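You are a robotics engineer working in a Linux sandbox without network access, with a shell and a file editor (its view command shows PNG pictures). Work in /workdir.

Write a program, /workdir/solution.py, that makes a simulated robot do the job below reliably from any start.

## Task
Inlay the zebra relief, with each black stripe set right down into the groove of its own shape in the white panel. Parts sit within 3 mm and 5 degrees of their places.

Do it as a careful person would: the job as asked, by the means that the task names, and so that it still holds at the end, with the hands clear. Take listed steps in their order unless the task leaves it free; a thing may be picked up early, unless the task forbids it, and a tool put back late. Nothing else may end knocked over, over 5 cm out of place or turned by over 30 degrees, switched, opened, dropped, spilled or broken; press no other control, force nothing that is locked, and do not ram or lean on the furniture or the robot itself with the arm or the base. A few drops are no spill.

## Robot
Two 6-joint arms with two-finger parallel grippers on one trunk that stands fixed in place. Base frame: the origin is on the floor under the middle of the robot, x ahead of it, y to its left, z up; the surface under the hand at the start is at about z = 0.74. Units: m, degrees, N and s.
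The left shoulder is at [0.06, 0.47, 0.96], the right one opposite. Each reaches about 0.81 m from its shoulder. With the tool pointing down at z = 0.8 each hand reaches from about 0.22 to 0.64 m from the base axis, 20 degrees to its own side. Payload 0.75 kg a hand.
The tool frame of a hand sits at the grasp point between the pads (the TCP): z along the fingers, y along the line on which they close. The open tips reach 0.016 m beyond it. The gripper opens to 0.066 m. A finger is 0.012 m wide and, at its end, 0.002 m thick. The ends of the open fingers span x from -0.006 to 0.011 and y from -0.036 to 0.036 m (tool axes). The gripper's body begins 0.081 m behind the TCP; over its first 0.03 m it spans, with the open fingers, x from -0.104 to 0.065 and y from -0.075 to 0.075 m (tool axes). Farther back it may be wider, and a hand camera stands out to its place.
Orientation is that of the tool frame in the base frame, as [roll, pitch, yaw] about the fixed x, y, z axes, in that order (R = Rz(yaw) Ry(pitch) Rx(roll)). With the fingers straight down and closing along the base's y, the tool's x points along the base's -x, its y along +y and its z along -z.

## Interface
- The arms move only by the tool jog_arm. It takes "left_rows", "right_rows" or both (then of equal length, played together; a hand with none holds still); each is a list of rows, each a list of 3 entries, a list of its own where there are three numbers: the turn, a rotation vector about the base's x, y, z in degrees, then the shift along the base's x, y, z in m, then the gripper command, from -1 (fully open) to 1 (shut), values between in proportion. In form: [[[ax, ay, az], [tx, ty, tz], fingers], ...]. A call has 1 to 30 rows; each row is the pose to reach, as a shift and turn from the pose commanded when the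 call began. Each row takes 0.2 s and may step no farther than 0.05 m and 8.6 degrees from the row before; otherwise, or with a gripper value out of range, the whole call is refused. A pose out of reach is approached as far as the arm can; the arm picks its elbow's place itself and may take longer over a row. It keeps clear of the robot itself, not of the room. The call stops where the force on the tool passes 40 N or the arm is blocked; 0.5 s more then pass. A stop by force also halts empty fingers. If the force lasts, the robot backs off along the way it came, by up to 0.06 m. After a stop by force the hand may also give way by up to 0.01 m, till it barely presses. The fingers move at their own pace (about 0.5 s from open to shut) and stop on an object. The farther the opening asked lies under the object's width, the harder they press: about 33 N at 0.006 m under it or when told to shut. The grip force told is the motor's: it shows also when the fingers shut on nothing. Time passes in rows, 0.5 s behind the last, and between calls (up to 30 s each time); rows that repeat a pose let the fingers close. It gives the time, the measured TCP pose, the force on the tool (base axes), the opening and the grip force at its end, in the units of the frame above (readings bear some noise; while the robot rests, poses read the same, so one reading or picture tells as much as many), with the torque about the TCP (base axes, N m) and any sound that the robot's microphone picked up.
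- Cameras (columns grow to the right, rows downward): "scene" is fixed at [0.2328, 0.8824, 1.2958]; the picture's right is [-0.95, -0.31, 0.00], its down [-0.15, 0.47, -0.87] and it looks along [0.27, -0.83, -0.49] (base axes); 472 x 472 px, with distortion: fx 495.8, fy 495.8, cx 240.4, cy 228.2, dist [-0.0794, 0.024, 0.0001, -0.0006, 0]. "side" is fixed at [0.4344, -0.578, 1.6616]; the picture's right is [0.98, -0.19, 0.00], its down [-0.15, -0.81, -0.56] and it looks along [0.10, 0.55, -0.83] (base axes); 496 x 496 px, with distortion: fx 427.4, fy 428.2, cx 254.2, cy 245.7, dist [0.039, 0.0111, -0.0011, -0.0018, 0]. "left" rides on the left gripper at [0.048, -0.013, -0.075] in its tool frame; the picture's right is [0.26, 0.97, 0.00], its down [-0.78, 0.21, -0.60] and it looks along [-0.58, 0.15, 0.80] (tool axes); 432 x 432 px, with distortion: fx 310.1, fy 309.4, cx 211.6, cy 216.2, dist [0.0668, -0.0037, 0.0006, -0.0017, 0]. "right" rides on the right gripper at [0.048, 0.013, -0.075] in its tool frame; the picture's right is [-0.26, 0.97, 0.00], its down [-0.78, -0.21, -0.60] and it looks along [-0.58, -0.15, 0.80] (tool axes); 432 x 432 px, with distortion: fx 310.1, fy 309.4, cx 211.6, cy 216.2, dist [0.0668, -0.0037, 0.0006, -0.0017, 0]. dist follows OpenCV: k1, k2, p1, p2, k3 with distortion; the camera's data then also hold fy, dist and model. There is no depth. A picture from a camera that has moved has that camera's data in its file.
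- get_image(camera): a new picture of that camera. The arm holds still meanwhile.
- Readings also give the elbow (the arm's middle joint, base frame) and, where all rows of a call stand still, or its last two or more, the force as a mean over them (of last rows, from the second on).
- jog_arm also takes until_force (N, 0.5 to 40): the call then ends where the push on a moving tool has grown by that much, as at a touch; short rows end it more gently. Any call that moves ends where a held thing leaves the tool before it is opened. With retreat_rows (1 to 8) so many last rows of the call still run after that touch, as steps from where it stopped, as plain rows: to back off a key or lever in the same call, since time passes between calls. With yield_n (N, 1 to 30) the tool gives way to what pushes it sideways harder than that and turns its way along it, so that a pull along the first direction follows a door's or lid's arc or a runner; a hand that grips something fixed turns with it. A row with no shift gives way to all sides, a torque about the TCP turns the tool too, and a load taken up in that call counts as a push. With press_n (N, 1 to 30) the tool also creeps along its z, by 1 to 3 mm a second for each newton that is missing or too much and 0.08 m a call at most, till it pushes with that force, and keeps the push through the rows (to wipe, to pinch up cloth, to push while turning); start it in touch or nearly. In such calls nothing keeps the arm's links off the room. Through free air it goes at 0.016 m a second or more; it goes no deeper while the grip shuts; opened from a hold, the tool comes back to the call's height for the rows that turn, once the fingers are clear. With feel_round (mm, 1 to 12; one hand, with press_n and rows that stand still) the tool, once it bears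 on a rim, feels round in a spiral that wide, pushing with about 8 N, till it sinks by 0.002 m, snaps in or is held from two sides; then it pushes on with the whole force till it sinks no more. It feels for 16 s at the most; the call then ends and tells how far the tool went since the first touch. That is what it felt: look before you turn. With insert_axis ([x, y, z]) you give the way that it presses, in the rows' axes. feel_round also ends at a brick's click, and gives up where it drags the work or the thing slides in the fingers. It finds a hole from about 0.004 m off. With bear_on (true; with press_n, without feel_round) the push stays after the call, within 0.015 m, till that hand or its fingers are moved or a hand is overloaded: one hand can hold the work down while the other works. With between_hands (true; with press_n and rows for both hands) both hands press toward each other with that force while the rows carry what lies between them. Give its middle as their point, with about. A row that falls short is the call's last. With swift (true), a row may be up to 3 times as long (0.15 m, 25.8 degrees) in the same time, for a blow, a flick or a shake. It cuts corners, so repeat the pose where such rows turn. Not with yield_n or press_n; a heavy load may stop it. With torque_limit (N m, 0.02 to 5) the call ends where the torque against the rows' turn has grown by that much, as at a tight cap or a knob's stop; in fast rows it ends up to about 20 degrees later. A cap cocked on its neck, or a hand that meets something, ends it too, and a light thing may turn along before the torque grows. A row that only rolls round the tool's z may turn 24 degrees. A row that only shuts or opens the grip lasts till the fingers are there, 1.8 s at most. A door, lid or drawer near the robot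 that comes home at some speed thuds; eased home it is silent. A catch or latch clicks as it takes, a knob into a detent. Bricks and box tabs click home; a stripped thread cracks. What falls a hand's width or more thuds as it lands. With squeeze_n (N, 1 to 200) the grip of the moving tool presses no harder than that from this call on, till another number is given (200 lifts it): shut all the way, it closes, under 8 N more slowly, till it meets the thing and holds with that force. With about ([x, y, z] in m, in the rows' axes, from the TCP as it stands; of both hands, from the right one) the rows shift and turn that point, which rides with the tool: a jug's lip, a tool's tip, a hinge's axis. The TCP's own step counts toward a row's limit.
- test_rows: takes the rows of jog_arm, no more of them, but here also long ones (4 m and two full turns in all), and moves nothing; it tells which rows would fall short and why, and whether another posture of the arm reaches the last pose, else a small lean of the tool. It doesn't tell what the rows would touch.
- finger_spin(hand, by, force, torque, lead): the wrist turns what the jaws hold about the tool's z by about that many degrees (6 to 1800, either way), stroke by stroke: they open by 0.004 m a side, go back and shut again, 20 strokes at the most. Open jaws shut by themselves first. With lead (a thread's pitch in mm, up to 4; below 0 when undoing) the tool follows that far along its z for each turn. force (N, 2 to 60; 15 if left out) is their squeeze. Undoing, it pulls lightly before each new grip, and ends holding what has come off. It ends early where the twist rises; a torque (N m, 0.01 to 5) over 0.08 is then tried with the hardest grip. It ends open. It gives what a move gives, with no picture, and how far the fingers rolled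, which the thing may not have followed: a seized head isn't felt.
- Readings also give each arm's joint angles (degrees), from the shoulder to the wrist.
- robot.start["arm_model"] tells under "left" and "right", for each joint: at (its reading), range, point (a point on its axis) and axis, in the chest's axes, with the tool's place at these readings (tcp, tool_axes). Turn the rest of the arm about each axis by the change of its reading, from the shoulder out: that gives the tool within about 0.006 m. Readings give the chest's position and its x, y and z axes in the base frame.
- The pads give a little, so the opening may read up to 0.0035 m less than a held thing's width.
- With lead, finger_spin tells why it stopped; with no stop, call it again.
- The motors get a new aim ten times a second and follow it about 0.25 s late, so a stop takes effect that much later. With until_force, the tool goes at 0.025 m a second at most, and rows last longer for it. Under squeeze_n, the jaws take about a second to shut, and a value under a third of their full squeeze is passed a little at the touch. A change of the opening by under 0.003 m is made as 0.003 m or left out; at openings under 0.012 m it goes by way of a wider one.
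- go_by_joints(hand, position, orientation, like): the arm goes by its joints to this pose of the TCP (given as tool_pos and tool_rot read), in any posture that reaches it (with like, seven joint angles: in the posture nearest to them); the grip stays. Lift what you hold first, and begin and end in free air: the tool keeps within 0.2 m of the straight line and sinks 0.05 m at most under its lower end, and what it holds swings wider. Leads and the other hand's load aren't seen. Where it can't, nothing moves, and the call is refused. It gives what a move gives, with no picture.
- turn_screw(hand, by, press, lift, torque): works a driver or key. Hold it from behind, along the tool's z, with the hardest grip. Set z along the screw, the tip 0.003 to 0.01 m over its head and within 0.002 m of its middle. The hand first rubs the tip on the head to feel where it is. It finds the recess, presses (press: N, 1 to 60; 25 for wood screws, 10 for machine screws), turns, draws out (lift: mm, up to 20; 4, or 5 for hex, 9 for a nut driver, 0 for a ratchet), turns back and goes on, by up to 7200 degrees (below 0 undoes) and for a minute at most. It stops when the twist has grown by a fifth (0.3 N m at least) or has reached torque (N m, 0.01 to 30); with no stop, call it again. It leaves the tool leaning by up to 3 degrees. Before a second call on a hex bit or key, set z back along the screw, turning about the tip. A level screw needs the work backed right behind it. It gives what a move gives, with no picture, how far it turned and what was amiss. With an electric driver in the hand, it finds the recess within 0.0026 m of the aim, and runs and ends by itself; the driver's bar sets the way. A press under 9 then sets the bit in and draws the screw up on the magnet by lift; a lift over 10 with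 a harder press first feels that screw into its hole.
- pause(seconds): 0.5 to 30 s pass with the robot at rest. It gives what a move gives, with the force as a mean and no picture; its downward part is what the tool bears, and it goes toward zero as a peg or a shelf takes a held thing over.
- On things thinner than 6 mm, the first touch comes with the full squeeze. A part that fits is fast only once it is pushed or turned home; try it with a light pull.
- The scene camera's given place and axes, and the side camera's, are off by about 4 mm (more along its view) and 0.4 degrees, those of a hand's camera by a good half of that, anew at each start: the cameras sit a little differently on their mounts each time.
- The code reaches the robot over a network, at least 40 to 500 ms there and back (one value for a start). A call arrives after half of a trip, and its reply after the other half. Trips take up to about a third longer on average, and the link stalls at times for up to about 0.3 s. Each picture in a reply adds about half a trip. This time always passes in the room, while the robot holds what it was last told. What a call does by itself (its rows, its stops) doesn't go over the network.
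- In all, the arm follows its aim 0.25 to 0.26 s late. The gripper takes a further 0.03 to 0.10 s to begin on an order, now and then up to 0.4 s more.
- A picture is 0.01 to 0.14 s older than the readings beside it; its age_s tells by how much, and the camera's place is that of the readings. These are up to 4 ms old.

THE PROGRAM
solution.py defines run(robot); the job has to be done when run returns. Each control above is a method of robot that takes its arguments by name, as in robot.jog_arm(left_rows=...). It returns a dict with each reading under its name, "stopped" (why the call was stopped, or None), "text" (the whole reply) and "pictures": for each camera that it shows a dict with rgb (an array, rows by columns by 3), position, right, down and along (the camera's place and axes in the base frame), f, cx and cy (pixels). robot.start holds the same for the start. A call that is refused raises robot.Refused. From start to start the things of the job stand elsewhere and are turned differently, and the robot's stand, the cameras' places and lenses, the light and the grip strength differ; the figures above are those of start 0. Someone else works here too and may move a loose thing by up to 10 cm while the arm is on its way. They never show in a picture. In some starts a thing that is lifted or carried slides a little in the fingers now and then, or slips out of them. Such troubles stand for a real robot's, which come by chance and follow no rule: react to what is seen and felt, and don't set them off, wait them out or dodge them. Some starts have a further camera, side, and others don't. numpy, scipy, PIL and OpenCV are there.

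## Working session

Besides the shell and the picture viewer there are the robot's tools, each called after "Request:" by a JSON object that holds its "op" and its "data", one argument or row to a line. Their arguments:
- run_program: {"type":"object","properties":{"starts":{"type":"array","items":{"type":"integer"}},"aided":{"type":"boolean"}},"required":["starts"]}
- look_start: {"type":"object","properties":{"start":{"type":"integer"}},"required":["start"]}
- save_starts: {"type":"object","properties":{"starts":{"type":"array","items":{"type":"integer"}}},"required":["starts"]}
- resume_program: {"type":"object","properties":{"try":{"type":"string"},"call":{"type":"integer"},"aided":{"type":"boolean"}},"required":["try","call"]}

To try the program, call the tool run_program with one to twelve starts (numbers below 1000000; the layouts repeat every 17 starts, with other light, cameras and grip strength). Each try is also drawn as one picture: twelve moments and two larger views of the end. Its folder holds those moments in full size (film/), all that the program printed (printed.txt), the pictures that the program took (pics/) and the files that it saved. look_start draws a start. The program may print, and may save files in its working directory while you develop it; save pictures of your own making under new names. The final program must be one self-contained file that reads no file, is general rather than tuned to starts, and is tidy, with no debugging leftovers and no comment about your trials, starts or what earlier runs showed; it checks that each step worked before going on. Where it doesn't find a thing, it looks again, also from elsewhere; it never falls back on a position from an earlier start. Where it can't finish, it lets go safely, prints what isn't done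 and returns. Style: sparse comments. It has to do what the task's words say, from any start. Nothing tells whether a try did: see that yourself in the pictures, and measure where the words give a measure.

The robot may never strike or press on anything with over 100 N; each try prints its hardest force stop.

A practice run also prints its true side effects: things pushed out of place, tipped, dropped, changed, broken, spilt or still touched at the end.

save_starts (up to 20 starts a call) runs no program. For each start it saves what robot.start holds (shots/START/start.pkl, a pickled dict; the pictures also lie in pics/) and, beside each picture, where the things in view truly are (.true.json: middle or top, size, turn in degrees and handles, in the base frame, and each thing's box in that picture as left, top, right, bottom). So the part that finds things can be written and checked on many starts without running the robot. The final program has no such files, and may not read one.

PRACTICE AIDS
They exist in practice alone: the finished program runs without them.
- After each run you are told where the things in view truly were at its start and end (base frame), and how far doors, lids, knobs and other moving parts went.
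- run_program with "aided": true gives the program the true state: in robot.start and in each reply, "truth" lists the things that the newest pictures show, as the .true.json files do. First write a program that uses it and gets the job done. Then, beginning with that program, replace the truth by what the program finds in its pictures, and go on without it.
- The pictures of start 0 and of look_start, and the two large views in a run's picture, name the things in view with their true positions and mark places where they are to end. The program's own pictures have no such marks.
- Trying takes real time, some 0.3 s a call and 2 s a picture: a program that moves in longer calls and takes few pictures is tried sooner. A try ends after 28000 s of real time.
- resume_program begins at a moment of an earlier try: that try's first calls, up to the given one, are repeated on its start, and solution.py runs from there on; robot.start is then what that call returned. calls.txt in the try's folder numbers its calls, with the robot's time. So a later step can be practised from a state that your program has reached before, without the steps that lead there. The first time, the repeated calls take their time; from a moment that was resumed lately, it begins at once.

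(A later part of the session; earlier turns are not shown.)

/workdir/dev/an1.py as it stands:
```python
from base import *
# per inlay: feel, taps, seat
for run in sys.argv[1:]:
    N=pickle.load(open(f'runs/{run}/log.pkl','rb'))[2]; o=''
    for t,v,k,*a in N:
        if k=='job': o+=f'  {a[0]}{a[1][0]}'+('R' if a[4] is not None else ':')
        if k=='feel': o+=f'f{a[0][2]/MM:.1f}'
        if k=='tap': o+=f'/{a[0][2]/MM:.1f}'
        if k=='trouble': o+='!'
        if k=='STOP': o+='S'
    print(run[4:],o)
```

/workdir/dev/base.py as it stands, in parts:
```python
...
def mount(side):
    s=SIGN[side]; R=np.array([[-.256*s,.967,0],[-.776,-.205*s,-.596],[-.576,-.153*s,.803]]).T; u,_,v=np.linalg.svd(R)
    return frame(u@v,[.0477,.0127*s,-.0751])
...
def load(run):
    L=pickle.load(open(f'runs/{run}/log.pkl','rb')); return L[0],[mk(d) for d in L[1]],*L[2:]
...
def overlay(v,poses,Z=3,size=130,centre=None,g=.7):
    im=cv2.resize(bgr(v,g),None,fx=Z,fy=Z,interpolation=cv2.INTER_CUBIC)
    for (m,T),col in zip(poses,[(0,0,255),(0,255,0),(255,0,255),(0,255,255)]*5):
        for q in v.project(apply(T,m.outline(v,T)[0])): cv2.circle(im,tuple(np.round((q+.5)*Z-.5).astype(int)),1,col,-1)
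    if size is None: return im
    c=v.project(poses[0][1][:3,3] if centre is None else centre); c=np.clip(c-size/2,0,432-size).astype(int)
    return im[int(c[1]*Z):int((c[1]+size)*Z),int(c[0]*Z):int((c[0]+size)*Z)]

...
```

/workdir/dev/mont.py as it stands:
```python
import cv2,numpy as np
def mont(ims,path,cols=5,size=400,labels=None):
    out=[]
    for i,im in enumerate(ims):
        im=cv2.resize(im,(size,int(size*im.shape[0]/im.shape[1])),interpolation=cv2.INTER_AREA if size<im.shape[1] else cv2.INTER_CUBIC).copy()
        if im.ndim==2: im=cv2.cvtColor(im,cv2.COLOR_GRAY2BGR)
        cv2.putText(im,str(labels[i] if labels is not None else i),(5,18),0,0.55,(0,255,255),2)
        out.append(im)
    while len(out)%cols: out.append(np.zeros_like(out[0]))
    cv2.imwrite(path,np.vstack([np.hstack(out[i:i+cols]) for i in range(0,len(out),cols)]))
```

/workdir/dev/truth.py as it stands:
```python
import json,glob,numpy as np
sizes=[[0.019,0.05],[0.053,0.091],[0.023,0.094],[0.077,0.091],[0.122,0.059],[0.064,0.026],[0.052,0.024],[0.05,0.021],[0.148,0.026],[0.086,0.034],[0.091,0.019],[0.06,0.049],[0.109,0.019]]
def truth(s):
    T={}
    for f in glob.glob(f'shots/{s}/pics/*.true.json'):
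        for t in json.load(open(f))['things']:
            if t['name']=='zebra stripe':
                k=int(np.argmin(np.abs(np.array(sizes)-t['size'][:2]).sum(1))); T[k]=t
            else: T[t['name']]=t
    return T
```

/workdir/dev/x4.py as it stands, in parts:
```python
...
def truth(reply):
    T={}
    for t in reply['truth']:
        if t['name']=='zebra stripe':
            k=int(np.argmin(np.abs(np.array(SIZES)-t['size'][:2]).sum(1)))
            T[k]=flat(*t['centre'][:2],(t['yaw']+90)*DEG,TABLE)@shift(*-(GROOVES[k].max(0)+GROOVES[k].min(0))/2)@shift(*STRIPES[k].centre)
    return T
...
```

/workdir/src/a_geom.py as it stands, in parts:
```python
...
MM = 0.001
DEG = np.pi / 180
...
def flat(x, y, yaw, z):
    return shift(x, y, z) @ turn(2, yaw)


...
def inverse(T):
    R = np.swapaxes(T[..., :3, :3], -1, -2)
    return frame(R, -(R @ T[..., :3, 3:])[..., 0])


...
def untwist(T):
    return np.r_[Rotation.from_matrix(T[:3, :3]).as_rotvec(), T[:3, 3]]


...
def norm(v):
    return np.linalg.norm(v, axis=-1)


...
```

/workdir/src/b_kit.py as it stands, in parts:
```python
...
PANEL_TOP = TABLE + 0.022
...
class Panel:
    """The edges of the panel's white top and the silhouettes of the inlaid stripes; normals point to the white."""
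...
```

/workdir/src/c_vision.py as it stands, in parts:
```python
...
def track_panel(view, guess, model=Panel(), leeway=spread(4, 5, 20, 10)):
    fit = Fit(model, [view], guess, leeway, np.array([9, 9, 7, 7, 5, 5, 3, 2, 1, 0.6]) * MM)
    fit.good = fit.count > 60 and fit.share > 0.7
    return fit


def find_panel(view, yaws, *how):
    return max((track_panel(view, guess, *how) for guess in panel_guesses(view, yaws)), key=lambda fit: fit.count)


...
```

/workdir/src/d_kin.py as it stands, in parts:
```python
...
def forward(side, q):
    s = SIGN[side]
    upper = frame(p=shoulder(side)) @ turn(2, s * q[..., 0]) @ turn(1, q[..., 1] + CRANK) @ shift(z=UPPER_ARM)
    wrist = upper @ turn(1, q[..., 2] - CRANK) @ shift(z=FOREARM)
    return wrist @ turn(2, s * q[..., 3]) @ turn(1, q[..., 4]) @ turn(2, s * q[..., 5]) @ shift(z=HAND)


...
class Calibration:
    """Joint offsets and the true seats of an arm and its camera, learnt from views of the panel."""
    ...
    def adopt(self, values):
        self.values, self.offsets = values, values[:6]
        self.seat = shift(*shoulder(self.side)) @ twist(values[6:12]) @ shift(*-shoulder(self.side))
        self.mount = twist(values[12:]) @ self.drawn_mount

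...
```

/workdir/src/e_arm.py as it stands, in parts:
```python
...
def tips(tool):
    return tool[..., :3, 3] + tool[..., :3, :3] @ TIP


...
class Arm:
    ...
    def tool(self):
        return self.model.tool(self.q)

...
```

Request:
{"op": "run_program", "data": {
  "starts": [213,214,215,216,217,218,219,220,222,224]
}}

```text
start 213: the program ran to its end; ended at 1013 s after 575 calls; force stops 0; side effects: none; picture: runs/023_start213/film.png
truly, at the start (base frame, m): zebra stripe middle [0.566, 0.297, 0.749], turned -18.0 degrees; zebra stripe middle [0.487, 0.285, 0.749], turned 19.0 degrees; zebra stripe middle [0.565, -0.164, 0.749], turned 3.0 degrees; zebra stripe middle [0.679, 0.352, 0.749], turned -46.0 degrees; zebra stripe middle [0.392, -0.216, 0.749], turned 164.0 degrees; zebra stripe middle [0.521, -0.324, 0.749], turned 71.0 degrees; zebra stripe middle [0.648, -0.285, 0.749], turned 37.0 degrees; zebra stripe middle [0.389, 0.233, 0.749], turned -102.0 degrees; zebra stripe middle [0.333, 0.357, 0.749], turned -77.0 degrees; zebra stripe middle [0.411, 0.403, 0.749], turned 107.0 degrees; zebra stripe middle [0.52, -0.175, 0.749], turned -82.0 degrees; zebra stripe middle [0.634, -0.156, 0.749], turned -177.0 degrees; zebra stripe middle [0.405, -0.412, 0.749], turned 173.0 degrees; grooved panel middle [0.542, 0.055, 0.751], turned -90.0 degrees
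truly, at the end (base frame, m): zebra stripe middle [0.601, 0.177, 0.766], turned -87.0 degrees; zebra stripe middle [0.581, 0.158, 0.766], turned -88.0 degrees; zebra stripe middle [0.581, 0.105, 0.766], turned -88.0 degrees; zebra stripe middle [0.584, 0.044, 0.766], turned -88.0 degrees; zebra stripe middle [0.604, -0.016, 0.766], turned -89.0 degrees; zebra stripe middle [0.624, -0.026, 0.766], turned -88.0 degrees; zebra stripe middle [0.557, -0.053, 0.766], turned -89.0 degrees; zebra stripe middle [0.508, 0.157, 0.766], turned -88.0 degrees; zebra stripe middle [0.517, -0.006, 0.766], turned -88.0 degrees; zebra stripe middle [0.479, 0.139, 0.766], turned -88.0 degrees; zebra stripe middle [0.477, 0.026, 0.766], turned -88.0 degrees; zebra stripe middle [0.464, -0.052, 0.766], turned -88.0 degrees; zebra stripe middle [0.445, 0.088, 0.766], turned -88.0 degrees; flower heart middle [0.362, -0.505, 0.747], turned -90.0 degrees; small petal ring middle [0.432, -0.5, 0.744], turned -90.0 degrees; flower heart middle [0.362, -0.585, 0.747], turned -90.0 degrees
Setback: stripe 6 doesn't sit in its groove.
All the stripes are inlaid.

start 214: the program ran to its end; ended at 1098 s after 608 calls; force stops 0; side effects: none; picture: runs/023_start214/film.png
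truly, at the start (base frame, m): zebra stripe middle [0.586, 0.232, 0.749], turned -94.0 degrees; zebra stripe middle [0.527, 0.349, 0.749], turned 12.0 degrees; zebra stripe middle [0.554, -0.246, 0.749], turned -16.0 degrees; zebra stripe middle [0.632, 0.317, 0.749], turned -14.0 degrees; zebra stripe middle [0.377, -0.229, 0.749], turned 77.0 degrees; zebra stripe middle [0.63, -0.274, 0.749], turned 174.0 degrees; zebra stripe middle [0.534, -0.381, 0.749], turned -58.0 degrees; zebra stripe middle [0.439, 0.276, 0.749], turned 73.0 degrees; zebra stripe middle [0.355, 0.355, 0.749], turned 62.0 degrees; zebra stripe middle [0.45, 0.419, 0.749], turned 90.0 degrees; zebra stripe middle [0.497, -0.162, 0.749], turned -82.0 degrees; zebra stripe middle [0.634, -0.182, 0.749], turned 116.0 degrees; zebra stripe middle [0.456, -0.289, 0.749], turned 83.0 degrees; grooved panel middle [0.542, 0.055, 0.751], turned -90.0 degrees
truly, at the end (base frame, m): zebra stripe middle [0.602, 0.177, 0.766], turned -88.0 degrees; zebra stripe middle [0.582, 0.156, 0.766], turned -88.0 degrees; zebra stripe middle [0.581, 0.105, 0.766], turned -89.0 degrees; zebra stripe middle [0.583, 0.043, 0.766], turned -89.0 degrees; zebra stripe middle [0.602, -0.018, 0.766], turned -89.0 degrees; zebra stripe middle [0.623, -0.028, 0.766], turned -89.0 degrees; zebra stripe middle [0.555, -0.053, 0.766], turned -89.0 degrees; zebra stripe middle [0.508, 0.155, 0.766], turned -89.0 degrees; zebra stripe middle [0.515, -0.007, 0.766], turned -89.0 degrees; zebra stripe middle [0.48, 0.138, 0.766], turned -88.0 degrees; zebra stripe middle [0.475, 0.025, 0.766], turned -89.0 degrees; zebra stripe middle [0.462, -0.052, 0.766], turned -89.0 degrees; zebra stripe middle [0.444, 0.087, 0.766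], turned -89.0 degrees; flower heart middle [0.362, -0.505, 0.747], turned -90.0 degrees; small petal ring middle [0.432, -0.5, 0.744], turned -90.0 degrees; flower heart middle [0.362, -0.585, 0.747], turned -90.0 degrees
Setback: the fingers didn't get hold of stripe 3.
Setback: the right arm was stopped: stopped in row 5 (right hand): the held thing left the tool; the commanded pose is now the measured one.
Setback: the fingers didn't get hold of stripe 10.
All the stripes are inlaid.

start 215: the program ran to its end; ended at 945 s after 620 calls; force stops 0; side effects: none; picture: runs/023_start215/film.png
truly, at the start (base frame, m): zebra stripe middle [0.572, 0.331, 0.749], turned 76.0 degrees; zebra stripe middle [0.436, 0.347, 0.749], turned 17.0 degrees; zebra stripe middle [0.509, -0.209, 0.749], turned -18.0 degrees; zebra stripe middle [0.519, 0.432, 0.749], turned -55.0 degrees; zebra stripe middle [0.295, -0.127, 0.749], turned 126.0 degrees; zebra stripe middle [0.465, -0.339, 0.749], turned 84.0 degrees; zebra stripe middle [0.579, -0.347, 0.749], turned -90.0 degrees; zebra stripe middle [0.385, 0.36, 0.749], turned 71.0 degrees; zebra stripe middle [0.304, 0.339, 0.749], turned -98.0 degrees; zebra stripe middle [0.373, 0.492, 0.749], turned 86.0 degrees; zebra stripe middle [0.393, -0.122, 0.749], turned -81.0 degrees; zebra stripe middle [0.572, -0.15, 0.749], turned -120.0 degrees; zebra stripe middle [0.388, -0.269, 0.749], turned 94.0 degrees; grooved panel middle [0.492, 0.105, 0.751], turned -90.0 degrees
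truly, at the end (base frame, m): zebra stripe middle [0.552, 0.232, 0.766], turned -89.0 degrees; zebra stripe middle [0.531, 0.213, 0.766], turned -89.0 degrees; zebra stripe middle [0.531, 0.161, 0.766], turned -89.0 degrees; zebra stripe middle [0.533, 0.098, 0.766], turned -89.0 degrees; zebra stripe middle [0.551, 0.037, 0.766], turned -89.0 degrees; zebra stripe middle [0.571, 0.027, 0.766], turned -89.0 degrees; zebra stripe middle [0.503, 0.003, 0.766], turned -89.0 degrees; zebra stripe middle [0.459, 0.212, 0.766], turned -89.0 degrees; zebra stripe middle [0.465, 0.05, 0.766], turned -90.0 degrees; zebra stripe middle [0.43, 0.195, 0.766], turned -89.0 degrees; zebra stripe middle [0.425, 0.083, 0.766], turned -89.0 degrees; zebra stripe middle [0.41, 0.006, 0.766], turned -89.0 degrees; zebra stripe middle [0.394, 0.145, 0.766], turned -89.0 degrees; flower heart middle [0.312, -0.455, 0.747], turned -90.0 degrees; small petal ring middle [0.382, -0.45, 0.744], turned -90.0 degrees; flower heart middle [0.312, -0.535, 0.747], turned -90.0 degrees
Setback: the panel didn't stay in its place.
Setback: stripe 4 doesn't go into its groove.
All the stripes are inlaid.

start 216: the program ran to its end; ended at 864 s after 516 calls; force stops 0; side effects: none; picture: runs/023_start216/film.png
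truly, at the start (base frame, m): zebra stripe middle [0.602, 0.317, 0.749], turned 36.0 degrees; zebra stripe middle [0.484, 0.332, 0.749], turned 14.0 degrees; zebra stripe middle [0.564, -0.172, 0.749], turned -3.0 degrees; zebra stripe middle [0.648, 0.449, 0.749], turned -139.0 degrees; zebra stripe middle [0.371, -0.168, 0.749], turned -99.0 degrees; zebra stripe middle [0.664, -0.208, 0.749], turned -152.0 degrees; zebra stripe middle [0.59, -0.322, 0.749], turned -89.0 degrees; zebra stripe middle [0.425, 0.303, 0.749], turned 106.0 degrees; zebra stripe middle [0.374, 0.421, 0.749], turned 95.0 degrees; zebra stripe middle [0.507, 0.465, 0.749], turned 77.0 degrees; zebra stripe middle [0.511, -0.123, 0.749], turned -79.0 degrees; zebra stripe middle [0.634, -0.106, 0.749], turned 45.0 degrees; zebra stripe middle [0.358, -0.307, 0.749], turned -106.0 degrees; grooved panel middle [0.542, 0.105, 0.751], turned -90.0 degrees; zebra leaflet middle [0.792, 0.078, 0.873], turned -91.0 degrees
truly, at the end (base frame, m): zebra stripe middle [0.602, 0.23, 0.766], turned -90.0 degrees; zebra stripe middle [0.582, 0.211, 0.766], turned -89.0 degrees; zebra stripe middle [0.582, 0.158, 0.766], turned -89.0 degrees; zebra stripe middle [0.584, 0.097, 0.766], turned -89.0 degrees; zebra stripe middle [0.603, 0.036, 0.766], turned -89.0 degrees; zebra stripe middle [0.624, 0.026, 0.766], turned -90.0 degrees; zebra stripe middle [0.556, 0.0, 0.766], turned -89.0 degrees; zebra stripe middle [0.51, 0.21, 0.766], turned -88.0 degrees; zebra stripe middle [0.517, 0.047, 0.766], turned -89.0 degrees; zebra stripe middle [0.481, 0.191, 0.766], turned -89.0 degrees; zebra stripe middle [0.476, 0.079, 0.766], turned -89.0 degrees; zebra stripe middle [0.463, 0.002, 0.766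], turned -89.0 degrees; zebra stripe middle [0.445, 0.142, 0.766], turned -89.0 degrees; flower heart middle [0.362, -0.455, 0.747], turned -90.0 degrees; flower heart middle [0.362, -0.535, 0.747], turned -90.0 degrees; small petal ring middle [0.432, -0.45, 0.744], turned -90.0 degrees
Setback: stripe 0 isn't where it was.
All the stripes are inlaid.

start 217: the program ran to its end; ended at 1071 s after 623 calls; force stops 0; side effects: none; picture: runs/023_start217/film.png
truly, at the start (base frame, m): zebra stripe middle [0.545, 0.295, 0.749], turned 136.0 degrees; zebra stripe middle [0.473, 0.292, 0.749], turned 7.0 degrees; zebra stripe middle [0.492, -0.205, 0.749], turned 7.0 degrees; zebra stripe middle [0.526, 0.425, 0.749], turned 74.0 degrees; zebra stripe middle [0.305, -0.14, 0.749], turned 71.0 degrees; zebra stripe middle [0.501, -0.412, 0.749], turned -40.0 degrees; zebra stripe middle [0.617, -0.337, 0.749], turned -171.0 degrees; zebra stripe middle [0.334, 0.214, 0.749], turned 73.0 degrees; zebra stripe middle [0.321, 0.396, 0.749], turned 76.0 degrees; zebra stripe middle [0.413, 0.44, 0.749], turned 103.0 degrees; zebra stripe middle [0.421, -0.156, 0.749], turned 126.0 degrees; zebra stripe middle [0.573, -0.205, 0.749], turned 32.0 degrees; zebra stripe middle [0.414, -0.265, 0.749], turned 125.0 degrees; grooved panel middle [0.492, 0.055, 0.751], turned -90.0 degrees; zebra leaflet middle [0.72, 0.099, 0.873], turned -90.0 degrees
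truly, at the end (base frame, m): zebra stripe middle [0.556, 0.177, 0.766], turned -89.0 degrees; zebra stripe middle [0.535, 0.158, 0.766], turned -89.0 degrees; zebra stripe middle [0.534, 0.105, 0.766], turned -90.0 degrees; zebra stripe middle [0.536, 0.044, 0.766], turned -89.0 degrees; zebra stripe middle [0.555, -0.017, 0.766], turned -90.0 degrees; zebra stripe middle [0.575, -0.027, 0.766], turned -90.0 degrees; zebra stripe middle [0.507, -0.053, 0.766], turned -91.0 degrees; zebra stripe middle [0.463, 0.158, 0.766], turned -89.0 degrees; zebra stripe middle [0.468, -0.005, 0.766], turned -90.0 degrees; zebra stripe middle [0.435, 0.14, 0.766], turned -90.0 degrees; zebra stripe middle [0.429, 0.028, 0.766], turned -90.0 degrees; zebra stripe middle [0.414, -0.049, 0.766], turned -90.0 degrees; zebra stripe middle [0.398, 0.09, 0.766], turned -90.0 degrees; flower heart middle [0.312, -0.505, 0.747], turned -90.0 degrees; small petal ring middle [0.382, -0.5, 0.744], turned -90.0 degrees; flower heart middle [0.312, -0.585, 0.747], turned -90.0 degrees
Setback: stripe 8 doesn't go into its groove.
Setback: stripe 8 isn't where it was.
All the stripes are inlaid.

start 218: the program ran to its end; ended at 854 s after 459 calls; force stops 0; side effects: none; picture: runs/023_start218/film.png
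truly, at the start (base frame, m): zebra stripe middle [0.69, 0.28, 0.749], turned -106.0 degrees; zebra stripe middle [0.511, 0.313, 0.749], turned -5.0 degrees; zebra stripe middle [0.639, -0.252, 0.749], turned -6.0 degrees; zebra stripe middle [0.668, 0.39, 0.749], turned 5.0 degrees; zebra stripe middle [0.371, -0.27, 0.749], turned 64.0 degrees; zebra stripe middle [0.544, -0.261, 0.749], turned -75.0 degrees; zebra stripe middle [0.612, -0.374, 0.749], turned -104.0 degrees; zebra stripe middle [0.445, 0.271, 0.749], turned 99.0 degrees; zebra stripe middle [0.384, 0.354, 0.749], turned 90.0 degrees; zebra stripe middle [0.443, 0.405, 0.749], turned 89.0 degrees; zebra stripe middle [0.386, -0.12, 0.749], turned -68.0 degrees; zebra stripe middle [0.632, -0.147, 0.749], turned -13.0 degrees; zebra stripe middle [0.454, -0.279, 0.749], turned 86.0 degrees; grooved panel middle [0.542, 0.055, 0.751], turned -90.0 degrees
truly, at the end (base frame, m): zebra stripe middle [0.593, 0.178, 0.766], turned -85.0 degrees; zebra stripe middle [0.573, 0.156, 0.766], turned -85.0 degrees; zebra stripe middle [0.576, 0.104, 0.766], turned -86.0 degrees; zebra stripe middle [0.583, 0.043, 0.766], turned -85.0 degrees; zebra stripe middle [0.605, -0.016, 0.766], turned -85.0 degrees; zebra stripe middle [0.626, -0.025, 0.766], turned -86.0 degrees; zebra stripe middle [0.56, -0.055, 0.766], turned -85.0 degrees; zebra stripe middle [0.501, 0.151, 0.766], turned -86.0 degrees; zebra stripe middle [0.518, -0.011, 0.766], turned -85.0 degrees; zebra stripe middle [0.473, 0.132, 0.766], turned -85.0 degrees; zebra stripe middle [0.477, 0.019, 0.766], turned -85.0 degrees; zebra stripe middle [0.467, -0.059, 0.766], turned -86.0 degrees; zebra stripe middle [0.441, 0.079, 0.766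], turned -85.0 degrees; flower heart middle [0.362, -0.505, 0.747], turned -90.0 degrees; small petal ring middle [0.432, -0.5, 0.744], turned -90.0 degrees; flower heart middle [0.362, -0.585, 0.747], turned -90.0 degrees
All the stripes are inlaid.

start 219: the program ran to its end; ended at 1100 s after 584 calls; force stops 0; side effects: none; picture: runs/023_start219/film.png
truly, at the start (base frame, m): zebra stripe middle [0.579, 0.317, 0.749], turned 14.0 degrees; zebra stripe middle [0.448, 0.346, 0.749], turned 2.0 degrees; zebra stripe middle [0.503, -0.164, 0.749], turned -3.0 degrees; zebra stripe middle [0.555, 0.417, 0.749], turned -72.0 degrees; zebra stripe middle [0.374, -0.136, 0.749], turned 86.0 degrees; zebra stripe middle [0.47, -0.311, 0.749], turned -153.0 degrees; zebra stripe middle [0.682, -0.181, 0.749], turned 143.0 degrees; zebra stripe middle [0.302, 0.247, 0.749], turned -154.0 degrees; zebra stripe middle [0.336, 0.481, 0.749], turned -95.0 degrees; zebra stripe middle [0.429, 0.454, 0.749], turned 100.0 degrees; zebra stripe middle [0.452, -0.121, 0.749], turned -84.0 degrees; zebra stripe middle [0.554, -0.13, 0.749], turned -107.0 degrees; zebra stripe middle [0.349, -0.266, 0.749], turned 3.0 degrees; grooved panel middle [0.492, 0.105, 0.751], turned -90.0 degrees; zebra leaflet middle [0.728, 0.102, 0.873], turned -91.0 degrees
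truly, at the end (base frame, m): zebra stripe middle [0.554, 0.232, 0.766], turned -88.0 degrees; zebra stripe middle [0.533, 0.213, 0.766], turned -88.0 degrees; zebra stripe middle [0.533, 0.16, 0.766], turned -89.0 degrees; zebra stripe middle [0.535, 0.1, 0.766], turned -89.0 degrees; zebra stripe middle [0.554, 0.038, 0.766], turned -89.0 degrees; zebra stripe middle [0.574, 0.029, 0.766], turned -89.0 degrees; zebra stripe middle [0.507, 0.003, 0.766], turned -89.0 degrees; zebra stripe middle [0.46, 0.213, 0.766], turned -88.0 degrees; zebra stripe middle [0.468, 0.05, 0.766], turned -89.0 degrees; zebra stripe middle [0.432, 0.194, 0.766], turned -89.0 degrees; zebra stripe middle [0.427, 0.081, 0.766], turned -89.0 degrees; zebra stripe middle [0.414, 0.005, 0.766], turned -89.0 degrees; zebra stripe middle [0.396, 0.145, 0.766], turned -88.0 degrees; flower heart middle [0.312, -0.455, 0.747], turned -90.0 degrees; small petal ring middle [0.382, -0.45, 0.744], turned -90.0 degrees; flower heart middle [0.312, -0.535, 0.747], turned -90.0 degrees
All the stripes are inlaid.

start 220: the program ran to its end; ended at 1018 s after 521 calls; force stops 0; side effects: none; picture: runs/023_start220/film.png
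truly, at the start (base frame, m): zebra stripe middle [0.651, 0.27, 0.749], turned -5.0 degrees; zebra stripe middle [0.491, 0.279, 0.749], turned 17.0 degrees; zebra stripe middle [0.647, -0.254, 0.749], turned 14.0 degrees; zebra stripe middle [0.677, 0.413, 0.749], turned -42.0 degrees; zebra stripe middle [0.357, -0.236, 0.749], turned -131.0 degrees; zebra stripe middle [0.51, -0.166, 0.749], turned 121.0 degrees; zebra stripe middle [0.596, -0.369, 0.749], turned 141.0 degrees; zebra stripe middle [0.439, 0.275, 0.749], turned 78.0 degrees; zebra stripe middle [0.369, 0.339, 0.749], turned 70.0 degrees; zebra stripe middle [0.558, 0.402, 0.749], turned 65.0 degrees; zebra stripe middle [0.376, -0.064, 0.749], turned -66.0 degrees; zebra stripe middle [0.67, -0.164, 0.749], turned 0.0 degrees; zebra stripe middle [0.455, -0.288, 0.749], turned 94.0 degrees; grooved panel middle [0.542, 0.055, 0.751], turned -90.0 degrees
truly, at the end (base frame, m): zebra stripe middle [0.602, 0.178, 0.766], turned -89.0 degrees; zebra stripe middle [0.582, 0.158, 0.766], turned -88.0 degrees; zebra stripe middle [0.582, 0.105, 0.766], turned -89.0 degrees; zebra stripe middle [0.584, 0.043, 0.766], turned -89.0 degrees; zebra stripe middle [0.604, -0.017, 0.766], turned -89.0 degrees; zebra stripe middle [0.624, -0.026, 0.766], turned -89.0 degrees; zebra stripe middle [0.557, -0.053, 0.766], turned -89.0 degrees; zebra stripe middle [0.51, 0.157, 0.766], turned -88.0 degrees; zebra stripe middle [0.517, -0.006, 0.766], turned -89.0 degrees; zebra stripe middle [0.48, 0.138, 0.766], turned -88.0 degrees; zebra stripe middle [0.477, 0.025, 0.766], turned -88.0 degrees; zebra stripe middle [0.463, -0.051, 0.766], turned -88.0 degrees; zebra stripe middle [0.444, 0.088, 0.766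], turned -88.0 degrees; flower heart middle [0.362, -0.505, 0.747], turned -90.0 degrees; small petal ring middle [0.432, -0.5, 0.744], turned -90.0 degrees; flower heart middle [0.362, -0.585, 0.747], turned -90.0 degrees
All the stripes are inlaid.

start 222: the program ran to its end; ended at 1098 s after 664 calls; force stops 0; side effects: none; picture: runs/023_start222/film.png
truly, at the start (base frame, m): zebra stripe middle [0.487, 0.313, 0.749], turned 107.0 degrees; zebra stripe middle [0.386, 0.347, 0.749], turned 17.0 degrees; zebra stripe middle [0.468, -0.214, 0.749], turned -3.0 degrees; zebra stripe middle [0.465, 0.438, 0.749], turned -37.0 degrees; zebra stripe middle [0.272, -0.106, 0.749], turned 99.0 degrees; zebra stripe middle [0.423, -0.284, 0.749], turned 89.0 degrees; zebra stripe middle [0.559, -0.36, 0.749], turned 160.0 degrees; zebra stripe middle [0.259, 0.305, 0.749], turned 97.0 degrees; zebra stripe middle [0.281, 0.45, 0.749], turned 99.0 degrees; zebra stripe middle [0.347, 0.466, 0.749], turned 84.0 degrees; zebra stripe middle [0.385, -0.114, 0.749], turned -79.0 degrees; zebra stripe middle [0.521, -0.103, 0.749], turned -51.0 degrees; zebra stripe middle [0.34, -0.247, 0.749], turned 63.0 degrees; grooved panel middle [0.442, 0.105, 0.751], turned -90.0 degrees; zebra leaflet middle [0.689, 0.151, 0.873], turned -87.0 degrees
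truly, at the end (base frame, m): zebra stripe middle [0.512, 0.226, 0.766], turned -90.0 degrees; zebra stripe middle [0.492, 0.207, 0.766], turned -90.0 degrees; zebra stripe middle [0.49, 0.154, 0.766], turned -90.0 degrees; zebra stripe middle [0.491, 0.093, 0.766], turned -90.0 degrees; zebra stripe middle [0.509, 0.031, 0.766], turned -90.0 degrees; zebra stripe middle [0.529, 0.021, 0.766], turned -90.0 degrees; zebra stripe middle [0.461, -0.003, 0.766], turned -90.0 degrees; zebra stripe middle [0.42, 0.207, 0.766], turned -90.0 degrees; zebra stripe middle [0.422, 0.045, 0.766], turned -90.0 degrees; zebra stripe middle [0.39, 0.189, 0.766], turned -91.0 degrees; zebra stripe middle [0.383, 0.077, 0.766], turned -90.0 degrees; zebra stripe middle [0.368, 0.001, 0.766], turned -90.0 degrees; zebra stripe middle [0.353, 0.141, 0.766], turned -90.0 degrees; flower heart middle [0.262, -0.455, 0.747], turned -90.0 degrees; small petal ring middle [0.332, -0.45, 0.744], turned -90.0 degrees; flower heart middle [0.262, -0.535, 0.747], turned -90.0 degrees
Setback: stripe 4 doesn't sit in its groove.
Setback: stripe 10 doesn't sit in its groove.
Setback: stripe 12 doesn't sit in its groove.
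All the stripes are inlaid.

start 224: the program ran to its end; ended at 966 s after 571 calls; force stops 0; side effects: none; picture: runs/023_start224/film.png
truly, at the start (base frame, m): zebra stripe middle [0.533, 0.255, 0.749], turned -103.0 degrees; zebra stripe middle [0.436, 0.297, 0.749], turned 17.0 degrees; zebra stripe middle [0.523, -0.242, 0.749], turned -8.0 degrees; zebra stripe middle [0.536, 0.354, 0.749], turned -42.0 degrees; zebra stripe middle [0.313, -0.197, 0.749], turned 92.0 degrees; zebra stripe middle [0.426, -0.344, 0.749], turned 86.0 degrees; zebra stripe middle [0.595, -0.197, 0.749], turned -68.0 degrees; zebra stripe middle [0.379, 0.322, 0.749], turned 74.0 degrees; zebra stripe middle [0.29, 0.286, 0.749], turned 77.0 degrees; zebra stripe middle [0.394, 0.441, 0.749], turned 86.0 degrees; zebra stripe middle [0.436, -0.191, 0.749], turned -82.0 degrees; zebra stripe middle [0.685, -0.163, 0.749], turned 24.0 degrees; zebra stripe middle [0.377, -0.196, 0.749], turned 85.0 degrees; grooved panel middle [0.492, 0.055, 0.751], turned -90.0 degrees; zebra leaflet middle [0.727, 0.117, 0.873], turned -90.0 degrees
truly, at the end (base frame, m): zebra stripe middle [0.555, 0.177, 0.766], turned -90.0 degrees; zebra stripe middle [0.534, 0.157, 0.766], turned -90.0 degrees; zebra stripe middle [0.533, 0.105, 0.766], turned -90.0 degrees; zebra stripe middle [0.534, 0.043, 0.766], turned -89.0 degrees; zebra stripe middle [0.552, -0.018, 0.766], turned -90.0 degrees; zebra stripe middle [0.572, -0.029, 0.766], turned -89.0 degrees; zebra stripe middle [0.505, -0.053, 0.766], turned -90.0 degrees; zebra stripe middle [0.462, 0.158, 0.766], turned -90.0 degrees; zebra stripe middle [0.466, -0.005, 0.766], turned -90.0 degrees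; zebra stripe middle [0.433, 0.14, 0.766], turned -89.0 degrees; zebra stripe middle [0.427, 0.028, 0.766], turned -89.0 degrees; zebra stripe middle [0.412, -0.048, 0.766], turned -90.0 degrees; zebra stripe middle [0.396, 0.09, 0.766], turned -90.0 degrees; flower heart middle [0.312, -0.505, 0.747], turned -90.0 degrees; small petal ring middle [0.382, -0.5, 0.744], turned -90.0 degrees; flower heart middle [0.312, -0.585, 0.747], turned -90.0 degrees
Setback: stripe 4 doesn't sit in its groove.
All the stripes are inlaid.
```

```bash
cd /workdir; ls runs/023_start215; python dev/notes.py 023_start215 0 140 hover,grasp,track | cut -c1-400; python dev/an1.py 023_start215 023_start217 023_start214 023_start222; for r in 214 215 217; do python dev/notes.py 023_start$r 0 9999 | grep -E "trouble" | cut -c1-250; done
```

```text
calls.txt
film
film.png
log.pkl
pics
printed.txt
solution.py

37s v12 cal left n12 miss 32.56 seat 16.3 3.0 -1.6
37s v12 trouble -1 the panel didn't stay in its place
71s v24 cal left n11 miss 4.77 seat 2.9 5.7 -1.8
109s v36 cal right n9 miss 0.22 seat -7.1 -0.9 0.3
109s v36 found 0:0.71 1:0.87 2:0.93 3:0.85 4:0.9 5:0.91 6:0.94 7:0.85 8:0.85 9:0.89 10:0.86 11:0.91 12:0.86
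109s v36 job 8 left cost 7.4 lean/tilt 0.0 0.0 rest (0.313,0.368,0.740,180) | v37 sight 8 q0.79 [-0.1 0.1 -0.2 0.3] | shut 12.6/12.8 [1.1 1.1 -0.7]
start215 !  8lR  0l:f0.6/0.8  1l:f0.5/4.5/0.7  3l:f1.4/0.1  4r:f0.3/4.3/2.1/4.6f-0.2/4.8/3.9/4.4f0.1/4.6/4.5/4.6!  4r:f0.2/-0.2  2rR  2l:f-0.0/-0.3  7l:f0.4/1.3  8l:f1.6/2.8/2.8/2.7f0.2/1.7  6r:f-0.3/0.4  5rR  5l:f-0.1/4.4/0.5  9l:f1.5/5.0/0.1  10r:f0.1/0.5  11r:f1.0/2.1/6.2/4.3f-0.7/5.5/1.1  12r:f0.4/4.2/4.1/0.2
start217   7lR  4rR  0l:f-0.6/3.7/3.3/3.6f-0.5/4.9/4.9/0.8  1l:f0.4/4.1/0.0  3l:f0.0/1.3  4r:f0.6/-0.4  2rR  2l:f0.1/0.0  7l:f-0.1/0.1  6r:f0.1/4.2/0.2  5r:f0.5/4.8/0.2  8l:f-0.2/4.3/1.8/4.0f0.1/4.4/3.7/3.9f-1.1/3.3/5.3/4.4!  8l:!  8l:f-0.1/2.7/2.7/2.6f0.0/-0.2  9l:f0.4/0.3  10r:f0.0/4.9/0.6  11r:f-0.6/4.6/3.7/4.9f-0.0/4.9/0.6  12r:f-0.4/1.1
start214   1l:f0.4/0.2  0l:f-0.3/5.2/0.2  3l:!  3l:f-0.8/4.3/5.5/1.5f0.4/1.0  4r:f0.8/0.2  2rR  2l:f0.5/-0.1  7l:f0.5/-0.1  6r:f0.1/-0.0  8l:f0.0/3.9/3.7/4.6f0.2/4.6/3.8/3.0f-0.1/3.8/0.1  5r:f1.1/5.2/4.9/4.8f-0.3/0.6  10r:S!  10rR!  10rR  9l:f0.4/3.5/-0.2  10r:f0.5/3.4/-0.0  12r:f0.4/0.2  11r:f0.1/3.6/0.3
start222   0l:f-0.3/0.2  1l:f0.3/4.5/4.1/3.8f-0.4/0.4  3l:f-0.5/1.1  2rR  2l:f0.6/-0.2  4r:f2.2/3.7/3.8/3.6f-1.1/4.0/4.9/4.6f0.1/1.7!  4lR  4l:f0.1/-0.0  7l:f0.3/0.4  8l:f-0.0/2.9/4.6/0.5  6r:f0.4/-0.3  5rR  5l:f2.3/0.8  9l:f4.3/4.1/4.3/0.6  11r:f3.5/4.8/2.6/2.6f0.5/-0.4  10r:f0.3/3.5/4.2/3.5f0.5/2.1/1.7!  10lR  10l:f0.1/-0.2  12r:f2.1/2.5/-0.1!  12lR  12l:f0.3/3.5/-0.5
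236s v37 trouble 3 the fingers didn't get hold of stripe 3 | fallen 3 q0.89 n421 (0.638,0.413,0.741,69) tilt 1
733s v85 trouble 10 the right arm was stopped: stopped in row 5 (right hand): the held thing left the tool; the commanded pose is now the measured one | fallen 10 q0.79 n310 (0.487,-0.155,0.754,-163) tilt 115 | fallen 10 q0.70 n283 (0.487,-0.154,0.75
775s v91 trouble 10 the fingers didn't get hold of stripe 10 | fallen 10 q0.73 n285 (0.517,-0.156,0.747,46) tilt 92 | fallen 10 q0.74 n280 (0.517,-0.156,0.747,124) tilt 89
37s v12 trouble -1 the panel didn't stay in its place
383s v61 trouble 4 stripe 4 doesn't go into its groove | set_down [3.0 1.3 -0.3]
699s v78 trouble 8 stripe 8 doesn't go into its groove | set_down [0.8 0.2 0.9]
717s v79 trouble 8 stripe 8 isn't where it was | fallen 8 q0.85 n429 (0.400,0.294,0.741,-72) tilt 2
```

```bash
cd /workdir && for r in runs/02[123]_start*; do [ -f $r/log.pkl ] && echo -n "${r#runs/} " && python dev/notes.py ${r#runs/} 0 200 | grep " cal " | sed 's/.* cal //; s/seat.*//' | tr '\n' ' ' && echo; done; cat > dev/ca1.py <<'E'
from base import *
run=sys.argv[1]; P,V,N,M=load(run); a,b=int(sys.argv[2]),int(sys.argv[3])
st=[n for n in N if n[2]=='cal']
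side=V[a].side
T=truth(int(run[9:])%17); panel=flat(*T['grooved panel']['centre'][:2],0,PANEL_TOP)
c=Calibration(side,mount(side)); c.adopt([n for n in st if n[1]==b][0][6])
for i in range(a,b):
    v=V[i]; v.pose=c.tool(v.q)@c.mount
    f=track_panel(v,panel); print(i+1,f.count,round(f.share,2),round(f.quality,2),f.good,untwist(inverse(panel)@f.pose)/U,v.q/DEG)
E
python dev/ca1.py 023_start215 0 12; python dev/ca1.py 023_start215 12 24
```

```text
021_start200 left n12 miss 0.29  right n10 miss 0.33  
021_start201 left n12 miss 0.48  right n9 miss 0.24  
021_start202 left n12 miss 0.89  right n9 miss 0.30  
021_start205 left n12 miss 0.32  right n9 miss 0.18  
021_start208 left n12 miss 0.16  right n9 miss 0.19  
022_start203 left n12 miss 0.37  right n9 miss 0.30  
022_start204 left n12 miss 0.21  right n9 miss 0.14  
022_start206 left n11 miss 0.41  right n9 miss 0.19  
022_start210 left n12 miss 0.21  right n9 miss 0.28  
022_start211 left n12 miss 0.21  right n9 miss 0.64  
022_start212 left n12 miss 1.89  right n10 miss 0.60  
023_start213 left n12 miss 4.54  right n9 miss 0.14  
023_start214 left n12 miss 0.21  right n9 miss 0.27  
023_start215 left n12 miss 32.56  left n11 miss 4.77  right n9 miss 0.22  
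023_start216 left n12 miss 0.31  right n9 miss 1.13  
023_start217 left n12 miss 0.21  right n10 miss 0.49  
023_start218 left n12 miss 0.46  right n9 miss 0.19  
023_start219 left n12 miss 1.28  right n9 miss 0.25  
023_start220 left n12 miss 0.27  right n9 miss 0.22  
023_start222 left n12 miss 0.33  right n9 miss 0.15  
023_start224 left n12 miss 0.26  right n9 miss 0.24  
1 1192 1.0 0.97 True [-0.16  0.14 -0.08  4.74 -2.42 -0.13] [ 42.07  38.62  45.61  -2.34 111.05  -8.38]
2 741 0.99 0.97 True [-0.41 -0.03  0.01  6.05 -3.27 -0.25] [ 35.72  56.87  33.17  12.94  94.32 109.23]
3 894 1.0 0.98 True [-0.18 -0.03 -0.27  5.51 -2.66  0.07] [36.19 32.13 80.12 10.12 69.1  22.26]
4 967 1.0 0.97 True [ 0.3  -0.19 -0.11  6.94 -2.14 -0.17] [ 42.34  15.67 121.31  -3.09  15.04  -2.69]
5 1179 1.0 0.98 True [ 0.05 -0.04 -0.16  5.75 -2.56  0.15] [ 52.36  28.8   80.31 -26.34  74.98 -39.35]
6 989 1.0 0.98 True [-0.03 -0.07 -0.12  5.52 -1.72 -0.19] [  37.32   31.78   72.37   -9.68   71.24 -100.36]
7 307 1.0 0.98 True [-0.33  0.02 -0.31  5.41 -4.34  1.14] [ 66.97  16.67  88.7   -9.01 100.29  -7.24]
8 366 1.0 0.97 True [ 0.04 -0.15 -0.33  4.77 -4.35  1.05] [ 59.96 -30.13 130.4   -9.88  94.92 -14.08]
9 215 1.0 0.96 True [-0.02  0.35 -0.17  2.88 -1.83  0.09] [ 12.15 -22.32 131.11 -26.56  67.87 -84.87]
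10 171 0.73 0.69 True [-0.03 -1.24  0.4  15.31 -1.94  5.39] [  9.55  44.25  35.49 -30.81  99.32 -85.28]
11 771 1.0 0.98 True [-0.18  0.27  0.15  4.86 -1.19 -0.11] [ 17.23  38.1   44.2  -24.71  98.52 -75.28]
12 974 1.0 0.97 True [-0.07  0.12  0.11  4.3  -1.17 -0.17] [ 34.29  39.29  46.12 -31.15 106.26 -60.73]
13 361 0.31 0.25 False [-4.    3.92 -2.51  2.13  2.14 -7.59] [ 42.79  34.87  51.26  -1.87 108.8   -7.26]
14 743 1.0 0.98 True [-0.14 -0.05  0.28 -7.51  0.13 -0.35] [ 35.59  55.9   35.44  13.06  92.42 108.77]
15 283 0.29 0.24 False [-0.66  3.04 -0.43  4.67  0.64 -6.24] [36.06 31.47 78.43 10.82 71.18 21.46]
16 433 0.43 0.34 False [-1.48  0.14 -3.94  8.16 -0.21 -6.67] [ 41.48  15.59 120.65   1.01  15.83  -7.88]
17 288 0.24 0.2 False [-2.02 -0.08  0.19  4.91  3.   -2.71] [ 52.    28.39  79.84 -26.12  75.14 -40.15]
18 993 1.0 0.98 True [-0.02 -0.02  0.21 -8.18  1.39 -0.35] [  37.29   32.1    72.03   -9.44   71.   -101.33]
19 100 0.33 0.25 False [ 0.69 -3.1  -3.84  0.26 -5.64 10.34] [ 65.75  17.41  87.46  -9.82 100.82  -8.72]
20 136 0.37 0.3 False [-0.29  1.32 -1.13  5.01 -2.83 -6.06] [ 56.16 -29.32 130.23 -11.41  94.31 -18.38]
21 97 0.42 0.35 False [ 3.29 -0.37  0.78  7.11  3.06 -8.  ] [ 12.34 -19.29 128.55 -26.39  67.21 -84.97]
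22 279 1.0 0.97 True [-0.38 -1.61  0.56  5.6  -0.74  6.72] [  9.67  44.8   34.36 -30.54  99.77 -86.03]
23 664 1.0 0.98 True [-0.2   0.07  0.56 -6.4   0.51  0.51] [ 16.95  44.46  33.78 -25.45 102.8  -77.41]
24 933 1.0 0.97 True [-0.11 -0.01  0.47 -8.34  1.45  0.04] [ 33.64  43.93  37.44 -31.79 109.35 -63.57]
```

```bash
cd /workdir && cat > dev/ca2.py <<'E'
from base import *
ims=[];labs=[]
for run,a,b in [('023_start215',0,12),('023_start215',12,24),('023_start213',0,12),('022_start212',0,12),('023_start219',0,12),('023_start216',12,24)]:
    P,V,N,M=load(run); side=V[a].side
    n=[n for n in N if n[2]=='cal' and n[1]==b][0]
    c=Calibration(side,mount(side)); c.adopt(n[6])
    T=truth(int(run[9:])%17); panel=flat(*T['grooved panel']['centre'][:2],0,PANEL_TOP)
    v=V[a+1]; v.pose=c.tool(v.q)@c.mount; panel=find_panel(v,np.arange(-9,10,3)*DEG).pose
    o=run+':'
    for i in range(a,b):
        v=V[i]; v.pose=c.tool(v.q)@c.mount
        f=track_panel(v,panel); e=untwist(inverse(panel)@f.pose)/U
        o+=f' {i+1}:n{f.count}/{f.share:.2f}/{norm(e[3:]):.1f}'
        if norm(e[3:])>4 and f.good:
            ims.append(overlay(v,[(Panel(),f.pose),(Panel(),panel)],Z=1,size=None)); labs.append(f'{run} v{i+1}')
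            print(run,i+1,e,tips(c.tool(v.q)), np.sqrt(np.diag(np.linalg.inv(f.information)))/U)
    print(o)
mont(ims,'view/t.png',min(4,len(ims)),400,labs)
E
python dev/ca2.py
```

```text
023_start215 10 [ 0.11 -1.13  0.3   9.13  0.59  5.25] [0.62 0.49 0.99] [0.4  0.55 0.42 0.86 0.9  0.82]
023_start215: 1:n1192/1.00/1.6 2:n741/0.99/0.0 3:n894/1.00/0.9 4:n967/1.00/1.4 5:n1179/1.00/0.9 6:n989/1.00/1.6 7:n307/1.00/1.9 8:n366/1.00/2.1 9:n215/1.00/3.4 10:n252/1.00/10.6 11:n771/1.00/2.4 12:n974/1.00/2.7
023_start215: 13:n1193/1.00/1.3 14:n743/1.00/0.0 15:n965/1.00/0.7 16:n967/1.00/1.6 17:n1198/1.00/1.1 18:n993/1.00/1.4 19:n349/1.00/1.7 20:n396/0.99/1.5 21:n247/1.00/2.4 22:n80/0.33/11.1 23:n664/1.00/1.4 24:n933/1.00/1.6
023_start213: 1:n1217/1.00/1.2 2:n387/1.00/0.0 3:n896/1.00/0.9 4:n879/0.97/0.5 5:n1162/1.00/1.4 6:n954/1.00/0.9 7:n169/1.00/1.1 8:n250/1.00/0.5 9:n122/1.00/1.7 10:n304/1.00/2.7 11:n921/1.00/0.9 12:n1002/1.00/1.3
022_start212 10 [ 0.48 -0.02  0.04  0.31 -3.5  -2.33] [0.61 0.48 0.99] [0.55 0.77 0.63 1.31 1.24 1.17]
022_start212: 1:n1157/1.00/2.6 2:n548/1.00/0.0 3:n913/1.00/1.6 4:n916/0.98/1.6 5:n1161/1.00/3.1 6:n967/1.00/3.1 7:n337/1.00/2.8 8:n327/0.98/2.4 9:n137/1.00/1.5 10:n194/1.00/4.2 11:n618/1.00/3.6 12:n803/1.00/3.7
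023_start219: 1:n1200/1.00/1.9 2:n704/1.00/0.0 3:n879/1.00/1.4 4:n919/0.99/2.5 5:n1190/1.00/1.9 6:n956/1.00/1.7 7:n367/0.99/2.0 8:n513/0.99/2.1 9:n267/0.99/3.0 10:n370/1.00/2.8 11:n944/1.00/2.1 12:n1115/1.00/2.2
023_start216: 13:n91/0.08/3.3 14:n96/0.10/0.8 15:n55/0.09/6.7 16:n29/0.12/7.5 17:n59/0.08/5.9 18:n65/0.09/6.1 19:n48/0.08/2.4 20:n52/0.08/3.4 21:n24/0.07/5.4 22:n17/0.08/1.5 23:n46/0.09/4.1 24:n40/0.06/4.9
```

View /workdir/view/t.png

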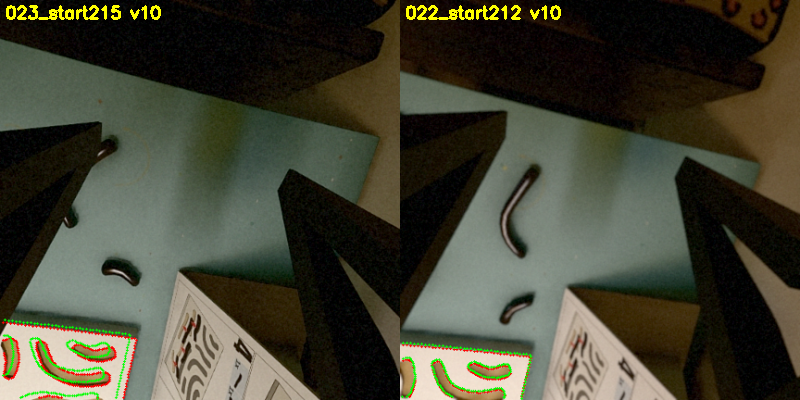

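```bash
cd /workdir && cat > dev/ca3.py <<'E'
from base import *
for run in sys.argv[1:]:
    L=pickle.load(open(f'runs/{run}/log.pkl','rb')); V,M=L[1],L[3]
    o=[]
    for i,v in enumerate(V):
        m=[m for m in M if m[0]==v['side'] and m[-1]<=v['time']+1e-6][-1]
        d=(v['q']-m[5])/DEG
        e=norm(tips(forward(v['side'],v['q']))-tips(forward(v['side'],m[5])))/MM
        if e>1.5: o.append(f'v{i+1}:{e:.1f}mm[{" ".join(f"{x:.1f}" for x in d)}]')
    print(run,len(V),' '.join(o))
E
python dev/ca3.py 023_start215 023_start213 022_start212 023_start219 023_start216 023_start214 023_start222; cat runs/023_start215/pics/$(ls runs/023_start215/pics | grep json | sed -n 11p); sed -n 18,26p runs/023_start215/calls.txt | cut -c1-200
```

```text
023_start215 126 
023_start213 112 v26:2.1mm[0.0 -0.1 -0.2 0.0 -0.1 0.1] v42:1.7mm[-0.0 0.2 -0.7 -0.0 0.3 0.1]
022_start212 103 
023_start219 112 v67:1.7mm[-0.0 0.1 -0.3 0.0 0.1 -0.0] v81:1.5mm[-0.1 0.2 -0.6 -0.0 0.3 0.0]
023_start216 110 
023_start214 129 
023_start222 123 
{"position": [0.5059, 0.2161, 0.9953], "right": [0.8056, -0.5857, 0.0892], "down": [-0.5547, -0.6929, 0.4607], "along": [-0.208, -0.4206, -0.8831], "f": 310.1, "cx": 211.6, "cy": 216.2, "fy": 309.4, "dist": [0.0668, -0.0037, 0.0006, -0.0017, 0], "model": "radial", "age_s": 0.025}18 28.2 s get_image
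19 30.4 s jog_arm
20 30.4 s get_image
21 33.5 s jog_arm
22 33.5 s get_image
23 35.1 s jog_arm
24 35.2 s get_image
25 37.1 s jog_arm
26 37.2 s get_image
```

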